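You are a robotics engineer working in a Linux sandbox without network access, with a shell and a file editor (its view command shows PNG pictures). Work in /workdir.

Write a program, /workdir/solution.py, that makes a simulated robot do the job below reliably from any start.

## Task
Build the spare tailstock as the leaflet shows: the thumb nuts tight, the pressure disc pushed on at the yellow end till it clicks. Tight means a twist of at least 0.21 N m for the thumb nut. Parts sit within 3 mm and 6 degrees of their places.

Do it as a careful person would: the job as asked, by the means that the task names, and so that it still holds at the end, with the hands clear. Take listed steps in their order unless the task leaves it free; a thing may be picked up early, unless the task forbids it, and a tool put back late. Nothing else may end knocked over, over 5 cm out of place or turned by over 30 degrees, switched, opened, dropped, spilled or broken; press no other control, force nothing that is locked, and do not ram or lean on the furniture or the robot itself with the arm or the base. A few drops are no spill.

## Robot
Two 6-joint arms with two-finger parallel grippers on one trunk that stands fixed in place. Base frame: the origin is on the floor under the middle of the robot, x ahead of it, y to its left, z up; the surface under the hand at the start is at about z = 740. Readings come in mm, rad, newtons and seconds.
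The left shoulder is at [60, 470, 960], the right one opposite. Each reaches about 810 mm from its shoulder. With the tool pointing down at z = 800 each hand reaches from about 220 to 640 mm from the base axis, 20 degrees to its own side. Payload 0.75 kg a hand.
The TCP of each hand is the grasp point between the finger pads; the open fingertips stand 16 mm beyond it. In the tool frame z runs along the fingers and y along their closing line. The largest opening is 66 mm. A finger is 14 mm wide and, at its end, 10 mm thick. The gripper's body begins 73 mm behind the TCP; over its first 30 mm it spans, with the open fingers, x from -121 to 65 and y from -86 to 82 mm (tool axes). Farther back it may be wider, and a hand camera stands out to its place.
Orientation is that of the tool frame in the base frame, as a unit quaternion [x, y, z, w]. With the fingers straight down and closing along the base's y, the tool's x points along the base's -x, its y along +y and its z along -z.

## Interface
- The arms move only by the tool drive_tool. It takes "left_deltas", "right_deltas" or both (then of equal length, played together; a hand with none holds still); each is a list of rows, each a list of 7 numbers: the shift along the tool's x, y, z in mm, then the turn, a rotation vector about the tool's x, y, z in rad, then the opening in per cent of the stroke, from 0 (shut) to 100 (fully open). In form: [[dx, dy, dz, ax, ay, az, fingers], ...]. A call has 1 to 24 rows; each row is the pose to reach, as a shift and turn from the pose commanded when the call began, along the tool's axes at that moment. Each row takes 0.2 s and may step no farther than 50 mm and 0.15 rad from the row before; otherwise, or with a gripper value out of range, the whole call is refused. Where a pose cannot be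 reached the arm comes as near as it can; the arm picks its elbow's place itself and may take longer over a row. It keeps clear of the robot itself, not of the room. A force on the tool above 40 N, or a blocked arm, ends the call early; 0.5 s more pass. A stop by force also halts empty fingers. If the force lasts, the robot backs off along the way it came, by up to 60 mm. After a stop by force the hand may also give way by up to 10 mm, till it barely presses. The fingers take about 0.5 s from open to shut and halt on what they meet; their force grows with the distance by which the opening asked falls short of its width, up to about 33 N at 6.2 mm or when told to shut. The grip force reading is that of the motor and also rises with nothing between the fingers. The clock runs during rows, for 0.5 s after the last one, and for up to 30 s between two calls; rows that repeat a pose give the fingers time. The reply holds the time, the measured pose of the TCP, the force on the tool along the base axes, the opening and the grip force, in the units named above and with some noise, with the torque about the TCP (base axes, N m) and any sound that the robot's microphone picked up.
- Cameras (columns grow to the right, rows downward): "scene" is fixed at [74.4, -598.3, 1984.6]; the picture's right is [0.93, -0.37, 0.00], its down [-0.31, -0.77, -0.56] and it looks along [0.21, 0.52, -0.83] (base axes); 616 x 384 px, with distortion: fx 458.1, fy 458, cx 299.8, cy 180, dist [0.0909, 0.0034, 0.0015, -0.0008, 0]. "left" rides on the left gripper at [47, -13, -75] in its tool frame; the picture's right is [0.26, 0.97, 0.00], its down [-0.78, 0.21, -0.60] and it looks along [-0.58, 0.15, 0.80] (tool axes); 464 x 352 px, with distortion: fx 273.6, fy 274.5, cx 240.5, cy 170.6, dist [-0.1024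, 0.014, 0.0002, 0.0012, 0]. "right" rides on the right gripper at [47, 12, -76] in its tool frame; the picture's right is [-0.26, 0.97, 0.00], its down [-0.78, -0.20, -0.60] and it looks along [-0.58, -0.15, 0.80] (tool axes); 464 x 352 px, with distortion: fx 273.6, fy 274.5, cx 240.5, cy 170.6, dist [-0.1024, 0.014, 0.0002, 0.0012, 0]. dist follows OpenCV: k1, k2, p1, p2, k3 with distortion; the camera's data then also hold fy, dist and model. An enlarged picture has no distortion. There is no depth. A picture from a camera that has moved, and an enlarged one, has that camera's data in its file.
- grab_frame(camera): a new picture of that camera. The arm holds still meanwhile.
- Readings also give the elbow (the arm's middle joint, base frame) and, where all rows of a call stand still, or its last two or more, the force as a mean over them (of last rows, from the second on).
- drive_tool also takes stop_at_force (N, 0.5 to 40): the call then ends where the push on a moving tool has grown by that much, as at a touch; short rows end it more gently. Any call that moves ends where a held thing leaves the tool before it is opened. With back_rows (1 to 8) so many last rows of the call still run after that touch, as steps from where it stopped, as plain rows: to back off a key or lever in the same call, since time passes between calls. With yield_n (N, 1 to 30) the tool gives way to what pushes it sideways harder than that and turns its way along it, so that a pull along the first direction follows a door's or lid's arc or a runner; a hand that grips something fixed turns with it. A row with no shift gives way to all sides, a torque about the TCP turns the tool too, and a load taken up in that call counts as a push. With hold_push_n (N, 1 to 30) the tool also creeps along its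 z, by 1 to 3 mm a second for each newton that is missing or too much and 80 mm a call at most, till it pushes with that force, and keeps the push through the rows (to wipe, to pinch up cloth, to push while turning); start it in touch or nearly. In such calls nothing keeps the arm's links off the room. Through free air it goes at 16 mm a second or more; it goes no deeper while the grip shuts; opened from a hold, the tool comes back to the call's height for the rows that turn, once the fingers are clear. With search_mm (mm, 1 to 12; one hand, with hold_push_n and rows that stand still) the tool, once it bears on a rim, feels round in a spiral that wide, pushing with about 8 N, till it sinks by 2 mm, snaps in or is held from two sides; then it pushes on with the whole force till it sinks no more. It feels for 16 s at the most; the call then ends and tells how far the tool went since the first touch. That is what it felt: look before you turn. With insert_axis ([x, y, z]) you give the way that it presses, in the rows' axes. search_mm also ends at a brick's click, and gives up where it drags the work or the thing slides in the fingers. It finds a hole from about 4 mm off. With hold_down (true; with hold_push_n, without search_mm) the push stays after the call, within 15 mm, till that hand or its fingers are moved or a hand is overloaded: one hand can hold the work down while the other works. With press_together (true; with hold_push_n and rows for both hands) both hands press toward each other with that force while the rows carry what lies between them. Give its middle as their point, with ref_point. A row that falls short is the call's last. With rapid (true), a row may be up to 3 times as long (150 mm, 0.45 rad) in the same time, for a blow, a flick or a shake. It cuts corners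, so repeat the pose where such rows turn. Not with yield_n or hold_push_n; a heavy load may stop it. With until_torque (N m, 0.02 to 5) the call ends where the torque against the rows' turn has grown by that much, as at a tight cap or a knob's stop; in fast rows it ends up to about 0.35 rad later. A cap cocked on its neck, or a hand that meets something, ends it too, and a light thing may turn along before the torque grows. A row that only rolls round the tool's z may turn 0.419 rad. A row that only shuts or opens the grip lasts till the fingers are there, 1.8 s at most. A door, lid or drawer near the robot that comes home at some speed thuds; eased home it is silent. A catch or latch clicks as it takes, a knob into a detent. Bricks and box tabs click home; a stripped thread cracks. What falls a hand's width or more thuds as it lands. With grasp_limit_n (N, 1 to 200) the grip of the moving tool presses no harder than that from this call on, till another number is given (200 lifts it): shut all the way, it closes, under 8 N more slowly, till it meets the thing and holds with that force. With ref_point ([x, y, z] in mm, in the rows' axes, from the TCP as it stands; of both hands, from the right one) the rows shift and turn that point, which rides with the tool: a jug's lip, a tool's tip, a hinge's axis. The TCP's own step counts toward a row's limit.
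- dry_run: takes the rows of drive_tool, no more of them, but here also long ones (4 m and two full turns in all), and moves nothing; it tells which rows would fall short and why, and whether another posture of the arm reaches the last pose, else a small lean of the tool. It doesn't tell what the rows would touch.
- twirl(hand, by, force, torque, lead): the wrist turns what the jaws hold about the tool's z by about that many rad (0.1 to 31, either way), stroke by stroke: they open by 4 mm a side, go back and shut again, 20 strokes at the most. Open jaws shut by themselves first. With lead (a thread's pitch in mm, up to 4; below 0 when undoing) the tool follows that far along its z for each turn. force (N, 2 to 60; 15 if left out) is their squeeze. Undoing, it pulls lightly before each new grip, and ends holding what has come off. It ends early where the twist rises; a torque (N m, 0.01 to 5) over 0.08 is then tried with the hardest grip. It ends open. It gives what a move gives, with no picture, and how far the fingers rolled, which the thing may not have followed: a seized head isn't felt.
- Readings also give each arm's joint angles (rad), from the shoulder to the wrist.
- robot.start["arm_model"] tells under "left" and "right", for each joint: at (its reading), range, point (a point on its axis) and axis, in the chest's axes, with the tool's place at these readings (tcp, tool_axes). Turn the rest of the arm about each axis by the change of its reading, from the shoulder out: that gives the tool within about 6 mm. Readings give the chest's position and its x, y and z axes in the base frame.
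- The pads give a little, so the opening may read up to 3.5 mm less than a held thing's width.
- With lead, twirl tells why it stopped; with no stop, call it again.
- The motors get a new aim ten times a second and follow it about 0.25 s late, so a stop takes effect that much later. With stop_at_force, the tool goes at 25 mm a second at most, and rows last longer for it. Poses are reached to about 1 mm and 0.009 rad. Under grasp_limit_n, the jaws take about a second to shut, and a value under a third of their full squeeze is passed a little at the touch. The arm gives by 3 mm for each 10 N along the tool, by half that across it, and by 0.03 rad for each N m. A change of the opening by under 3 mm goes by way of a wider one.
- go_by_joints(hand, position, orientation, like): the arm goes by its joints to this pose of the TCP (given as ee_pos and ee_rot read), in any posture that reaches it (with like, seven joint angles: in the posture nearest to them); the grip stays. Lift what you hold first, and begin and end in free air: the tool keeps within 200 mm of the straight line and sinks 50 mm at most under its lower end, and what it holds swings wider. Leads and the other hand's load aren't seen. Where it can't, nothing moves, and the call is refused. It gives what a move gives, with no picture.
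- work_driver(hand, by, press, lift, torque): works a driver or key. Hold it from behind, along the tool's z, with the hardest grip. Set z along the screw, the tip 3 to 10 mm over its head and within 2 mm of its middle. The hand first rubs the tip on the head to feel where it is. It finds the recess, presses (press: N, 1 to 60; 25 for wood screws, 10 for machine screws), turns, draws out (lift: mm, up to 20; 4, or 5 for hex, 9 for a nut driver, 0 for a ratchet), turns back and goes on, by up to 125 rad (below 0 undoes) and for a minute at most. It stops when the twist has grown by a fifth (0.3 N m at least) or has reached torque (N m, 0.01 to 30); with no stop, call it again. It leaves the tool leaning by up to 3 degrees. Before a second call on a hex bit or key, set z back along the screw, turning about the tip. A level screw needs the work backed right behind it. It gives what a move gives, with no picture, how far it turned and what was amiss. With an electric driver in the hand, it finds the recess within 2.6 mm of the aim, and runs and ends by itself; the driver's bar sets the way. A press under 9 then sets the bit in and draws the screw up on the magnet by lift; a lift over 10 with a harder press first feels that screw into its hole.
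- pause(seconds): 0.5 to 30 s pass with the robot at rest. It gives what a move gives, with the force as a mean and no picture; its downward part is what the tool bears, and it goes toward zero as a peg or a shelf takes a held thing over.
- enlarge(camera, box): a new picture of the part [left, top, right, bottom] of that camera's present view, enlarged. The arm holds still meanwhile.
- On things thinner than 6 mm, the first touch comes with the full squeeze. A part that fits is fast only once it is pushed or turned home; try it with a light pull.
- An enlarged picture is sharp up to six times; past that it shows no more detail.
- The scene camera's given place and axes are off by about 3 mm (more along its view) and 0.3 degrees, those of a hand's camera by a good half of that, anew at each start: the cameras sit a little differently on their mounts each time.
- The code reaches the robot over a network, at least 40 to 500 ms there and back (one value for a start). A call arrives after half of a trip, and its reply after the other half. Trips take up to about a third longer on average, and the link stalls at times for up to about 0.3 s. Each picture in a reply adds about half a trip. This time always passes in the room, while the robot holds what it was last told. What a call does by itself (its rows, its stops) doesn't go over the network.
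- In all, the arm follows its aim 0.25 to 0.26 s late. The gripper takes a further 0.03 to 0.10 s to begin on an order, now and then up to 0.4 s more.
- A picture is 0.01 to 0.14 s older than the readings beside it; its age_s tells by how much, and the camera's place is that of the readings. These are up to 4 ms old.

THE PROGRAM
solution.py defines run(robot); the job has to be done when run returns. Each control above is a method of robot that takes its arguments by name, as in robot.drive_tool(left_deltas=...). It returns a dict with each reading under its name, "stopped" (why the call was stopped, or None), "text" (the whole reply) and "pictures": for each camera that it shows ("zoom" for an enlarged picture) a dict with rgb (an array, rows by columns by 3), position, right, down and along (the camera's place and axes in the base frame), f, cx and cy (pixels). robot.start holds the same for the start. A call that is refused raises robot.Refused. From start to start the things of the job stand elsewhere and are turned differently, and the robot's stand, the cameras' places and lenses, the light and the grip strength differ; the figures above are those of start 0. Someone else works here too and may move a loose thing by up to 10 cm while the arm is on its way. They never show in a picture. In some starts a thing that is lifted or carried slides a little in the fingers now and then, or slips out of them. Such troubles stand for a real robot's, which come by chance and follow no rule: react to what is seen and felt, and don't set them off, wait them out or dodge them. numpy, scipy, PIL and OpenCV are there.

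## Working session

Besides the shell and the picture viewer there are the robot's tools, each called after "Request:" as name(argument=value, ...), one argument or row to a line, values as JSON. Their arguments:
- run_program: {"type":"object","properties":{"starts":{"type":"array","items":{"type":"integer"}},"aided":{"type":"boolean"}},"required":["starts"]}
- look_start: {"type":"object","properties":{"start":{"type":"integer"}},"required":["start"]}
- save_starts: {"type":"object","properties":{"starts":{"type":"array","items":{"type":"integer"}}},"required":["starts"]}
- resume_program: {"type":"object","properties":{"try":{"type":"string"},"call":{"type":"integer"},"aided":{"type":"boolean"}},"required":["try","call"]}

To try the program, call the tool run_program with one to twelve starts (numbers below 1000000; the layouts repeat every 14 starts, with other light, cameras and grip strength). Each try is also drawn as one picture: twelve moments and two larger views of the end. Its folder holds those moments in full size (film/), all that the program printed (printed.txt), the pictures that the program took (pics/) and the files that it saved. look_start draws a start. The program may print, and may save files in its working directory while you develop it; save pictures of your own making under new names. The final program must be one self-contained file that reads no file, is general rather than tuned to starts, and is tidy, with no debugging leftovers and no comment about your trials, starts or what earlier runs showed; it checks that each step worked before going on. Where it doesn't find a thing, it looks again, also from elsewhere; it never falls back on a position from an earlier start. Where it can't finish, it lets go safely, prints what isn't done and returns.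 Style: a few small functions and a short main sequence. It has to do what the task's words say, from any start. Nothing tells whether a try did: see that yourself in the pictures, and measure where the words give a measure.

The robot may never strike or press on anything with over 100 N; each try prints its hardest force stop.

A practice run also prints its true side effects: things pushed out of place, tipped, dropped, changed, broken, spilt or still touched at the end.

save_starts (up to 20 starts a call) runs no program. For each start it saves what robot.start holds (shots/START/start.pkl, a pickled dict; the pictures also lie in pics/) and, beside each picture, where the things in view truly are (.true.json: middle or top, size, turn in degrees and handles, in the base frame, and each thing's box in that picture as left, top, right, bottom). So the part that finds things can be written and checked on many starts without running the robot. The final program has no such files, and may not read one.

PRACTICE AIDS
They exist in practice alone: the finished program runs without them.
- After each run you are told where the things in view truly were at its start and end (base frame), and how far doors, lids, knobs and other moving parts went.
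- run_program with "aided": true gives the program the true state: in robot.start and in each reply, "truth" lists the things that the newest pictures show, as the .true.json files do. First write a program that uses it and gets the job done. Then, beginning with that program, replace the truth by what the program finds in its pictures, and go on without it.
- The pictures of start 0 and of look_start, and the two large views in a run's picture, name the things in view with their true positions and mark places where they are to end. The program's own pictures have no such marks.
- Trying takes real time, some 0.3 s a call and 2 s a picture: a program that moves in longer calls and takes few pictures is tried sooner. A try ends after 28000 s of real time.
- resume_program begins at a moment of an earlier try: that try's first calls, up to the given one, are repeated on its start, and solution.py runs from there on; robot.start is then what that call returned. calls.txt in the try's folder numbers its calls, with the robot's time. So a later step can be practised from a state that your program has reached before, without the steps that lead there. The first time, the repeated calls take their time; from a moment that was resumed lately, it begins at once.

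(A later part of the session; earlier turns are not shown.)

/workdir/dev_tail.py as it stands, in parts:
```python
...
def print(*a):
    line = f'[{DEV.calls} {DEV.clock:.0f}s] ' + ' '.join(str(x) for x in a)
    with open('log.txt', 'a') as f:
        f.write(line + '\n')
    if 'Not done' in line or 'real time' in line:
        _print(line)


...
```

View /workdir/tmp/a.png

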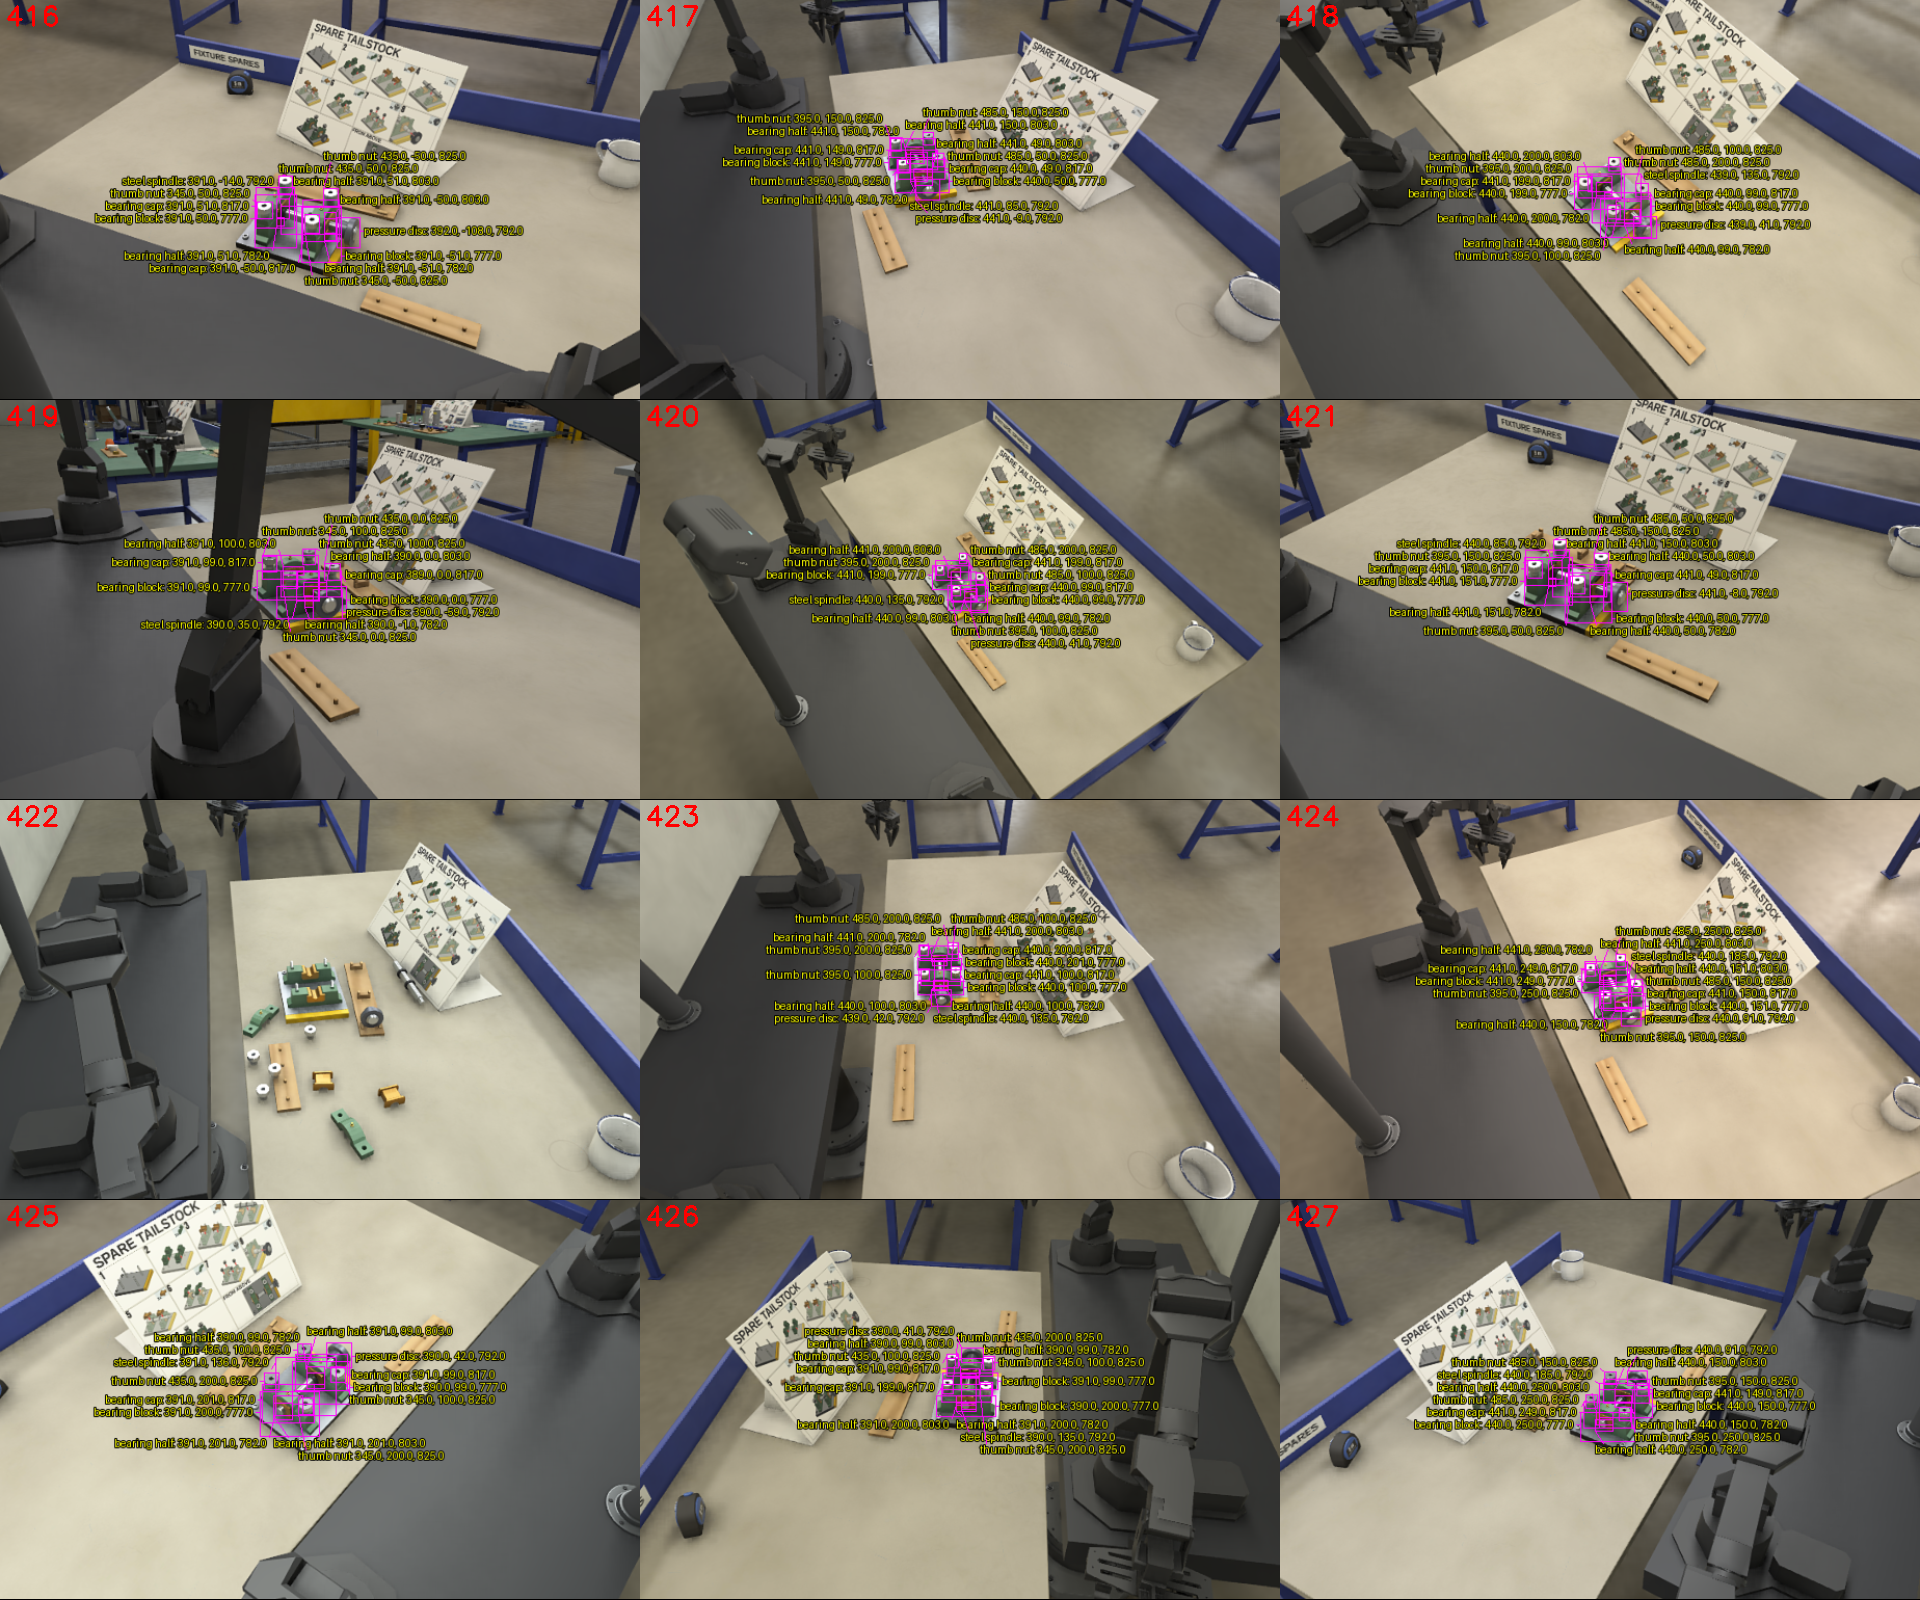

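```bash
cd /workdir; python3 - <<'E'
import glob,json,cv2,numpy as np
ev=[(416,628),(416,752),(418,49),(418,336),(418,432),(424,260),(424,448),(425,262),(426,620)]
rows=[]
for s,n in ev:
    d=f'runs/038_start{s}'
    ns=sorted(int(f.split('/')[-1].split('_')[0]) for f in glob.glob(d+'/pics/*_zoom.png')); i=ns.index(n)
    calls=[l.split() for l in open(d+'/calls.txt')]; enl=[k for k,c in enumerate(calls) if c[3]=='enlarge']
    if len(enl)==len(ns): print(s,n,' '.join(f"{c[1]}:{c[3][:3]}" for c in calls[enl[i-1]:enl[i]+1]))
    r=[]
    for m in ns[i-3:i+4]:
        im=cv2.resize(cv2.imread(f'{d}/pics/{m:03d}_zoom.png'),(264,200)); cv2.putText(im,f'{s}:{m}',(3,14),0,.5,(0,0,255),2); r.append(im)
    rows.append(np.hstack(r))
cv2.imwrite('tmp/a.png',np.vstack(rows))
E
```

```text
416 628 1054.5:enl 1056.2:dri 1057.7:dri 1058.9:dri 1060.6:dri 1062.0:dri 1063.0:dri 1064.0:dri 1065.1:dri 1066.1:dri 1067.1:dri 1068.2:dri 1069.2:dri 1070.2:dri 1071.2:dri 1072.3:dri 1073.3:dri 1074.3:dri 1075.3:dri 1076.4:dri 1077.4:dri 1078.5:dri 1079.5:dri 1080.6:dri 1081.4:dri 1082.8:dri 1084.7:dri 1089.6:dri 1089.7:enl
416 752 1344.5:enl 1346.5:dri 1348.1:dri 1349.5:dri 1351.7:dri 1353.5:dri 1354.4:go_ 1359.9:dri 1360.0:enl
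418 49 78.8:enl 80.7:dri 82.5:dri 84.1:dri 86.1:dri 89.7:dri 90.0:enl
418 336 665.2:enl 667.0:dri 668.9:dri 670.5:dri 672.5:dri 675.2:dri 676.2:go_ 682.0:dri 682.3:enl
418 432 928.1:enl 930.1:dri 931.9:dri 933.5:dri 935.5:dri 938.9:dri 940.5:dri 941.5:go_ 944.4:dri 944.7:enl
424 260 439.2:enl 440.8:dri 442.4:dri 443.7:dri 445.5:dri 448.3:dri 449.1:go_ 452.8:dri 452.8:enl
424 448 739.1:enl 740.8:dri 742.6:dri 744.4:dri 745.8:dri 748.1:dri 750.1:dri 751.0:go_ 756.4:dri 757.4:dri 762.8:dri 765.2:dri 765.3:enl
425 262 451.1:enl 452.9:dri 454.4:dri 455.8:dri 457.9:dri 459.9:dri 460.7:go_ 462.7:dri 462.7:enl
426 620 1107.1:enl 1110.8:dri 1110.8:enl
```

View /workdir/tmp/a.png

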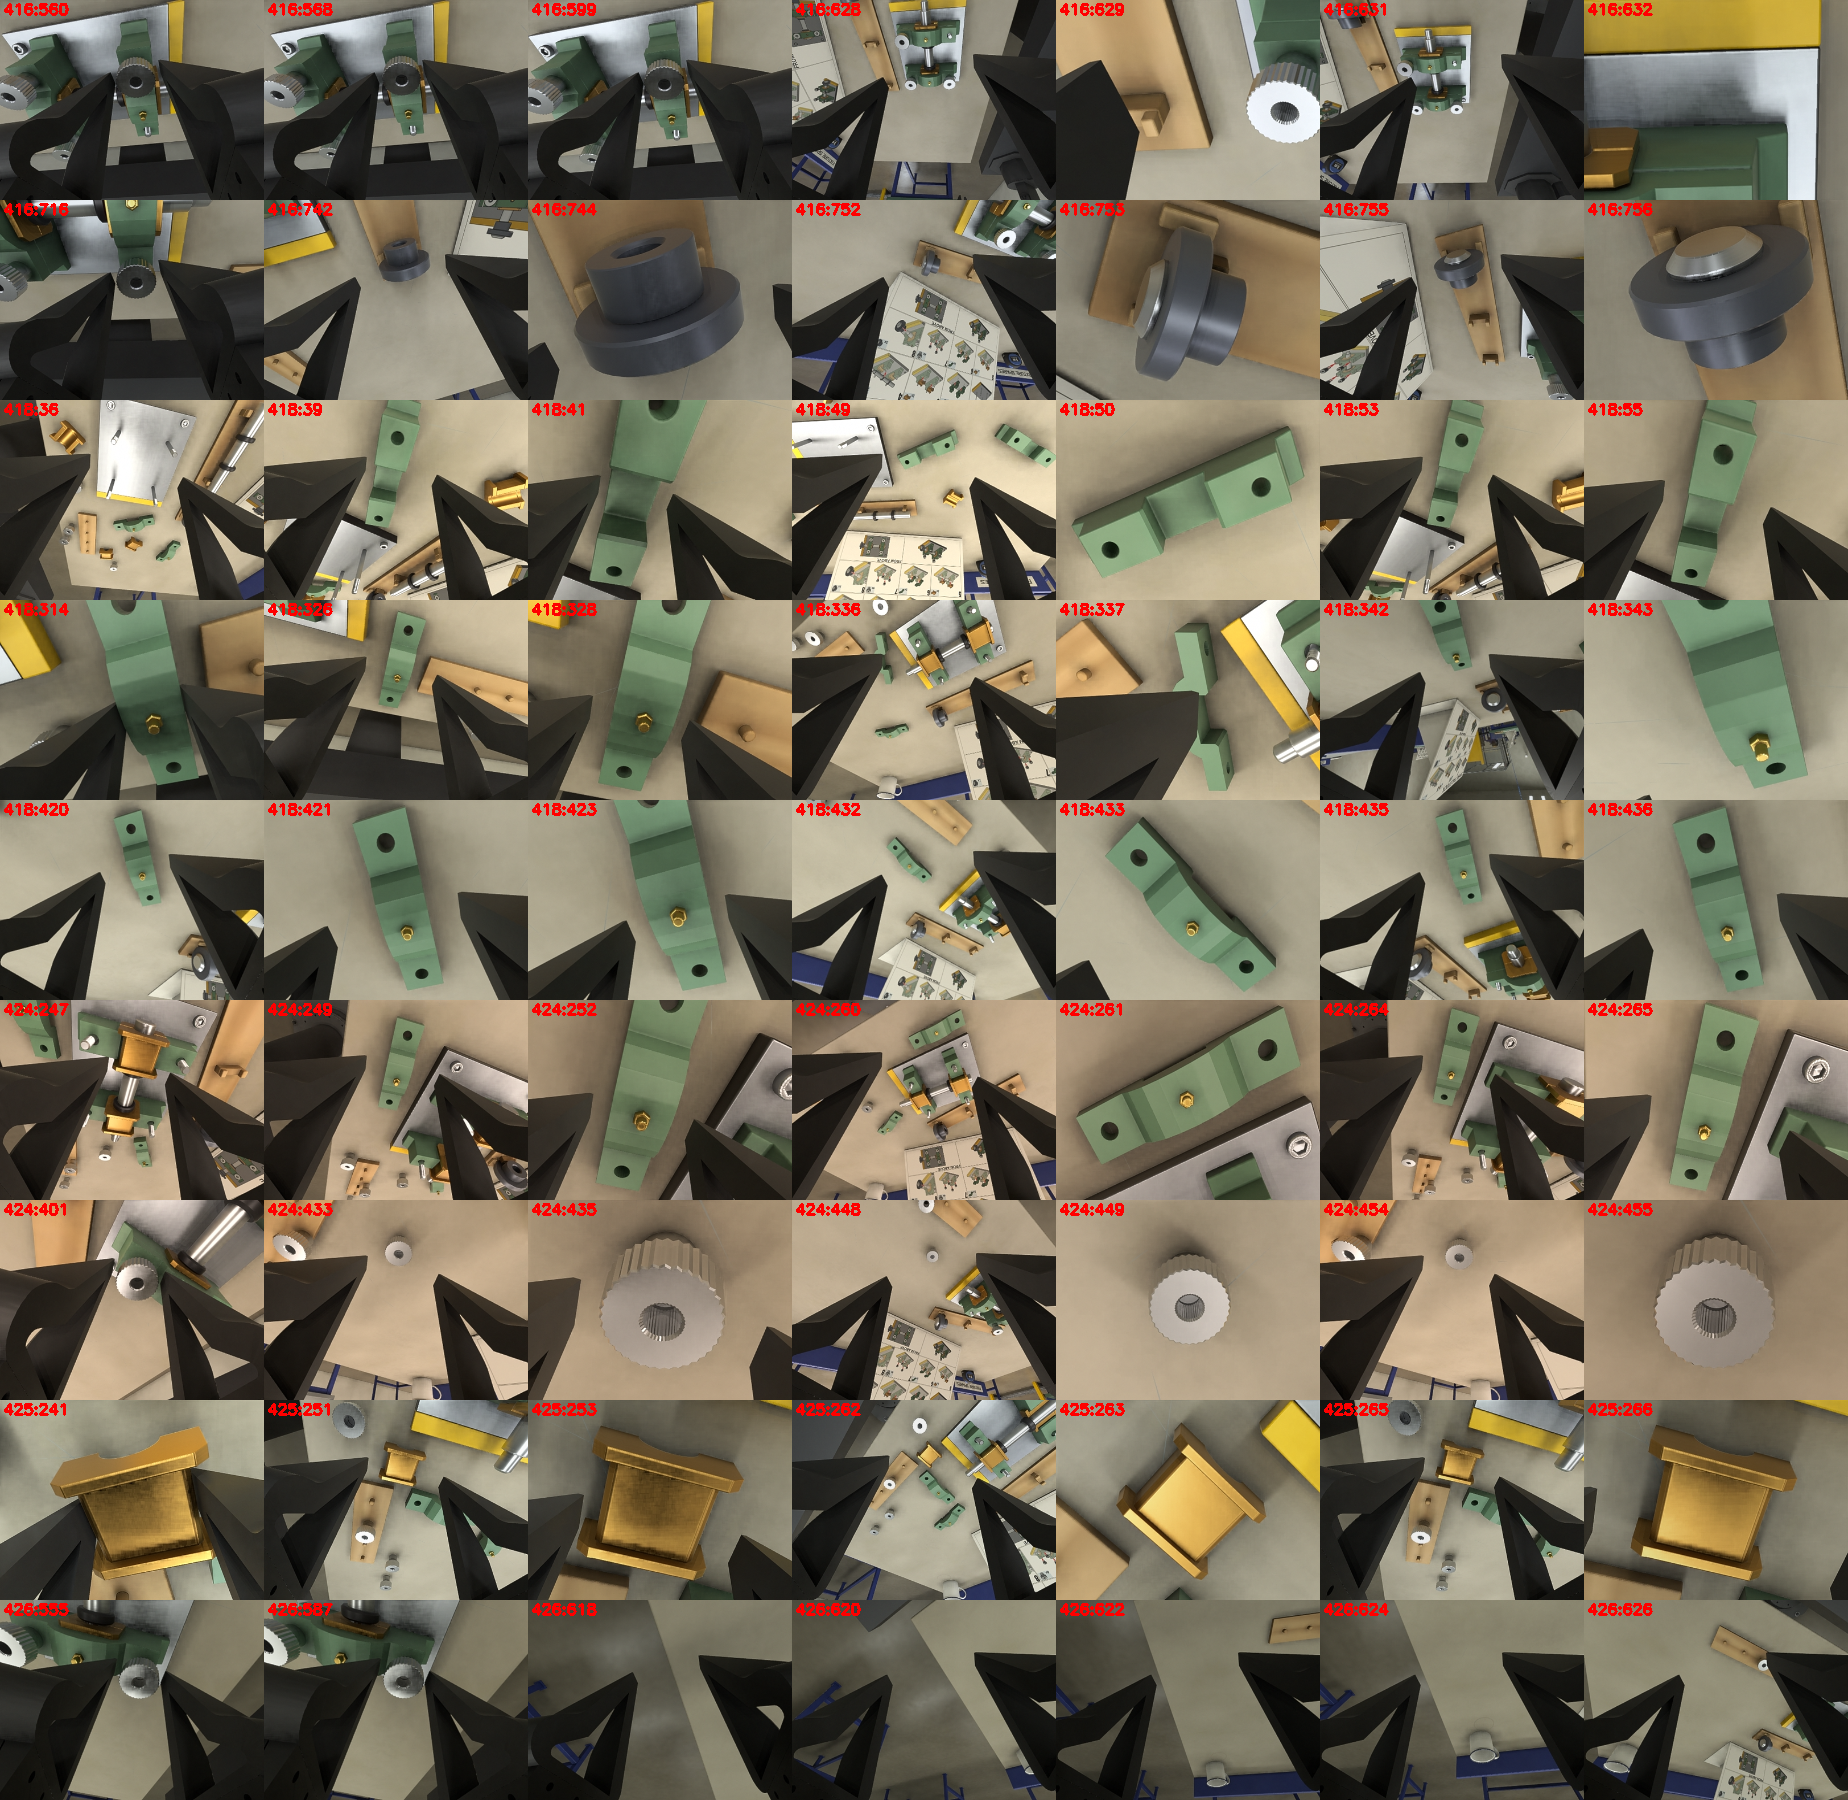

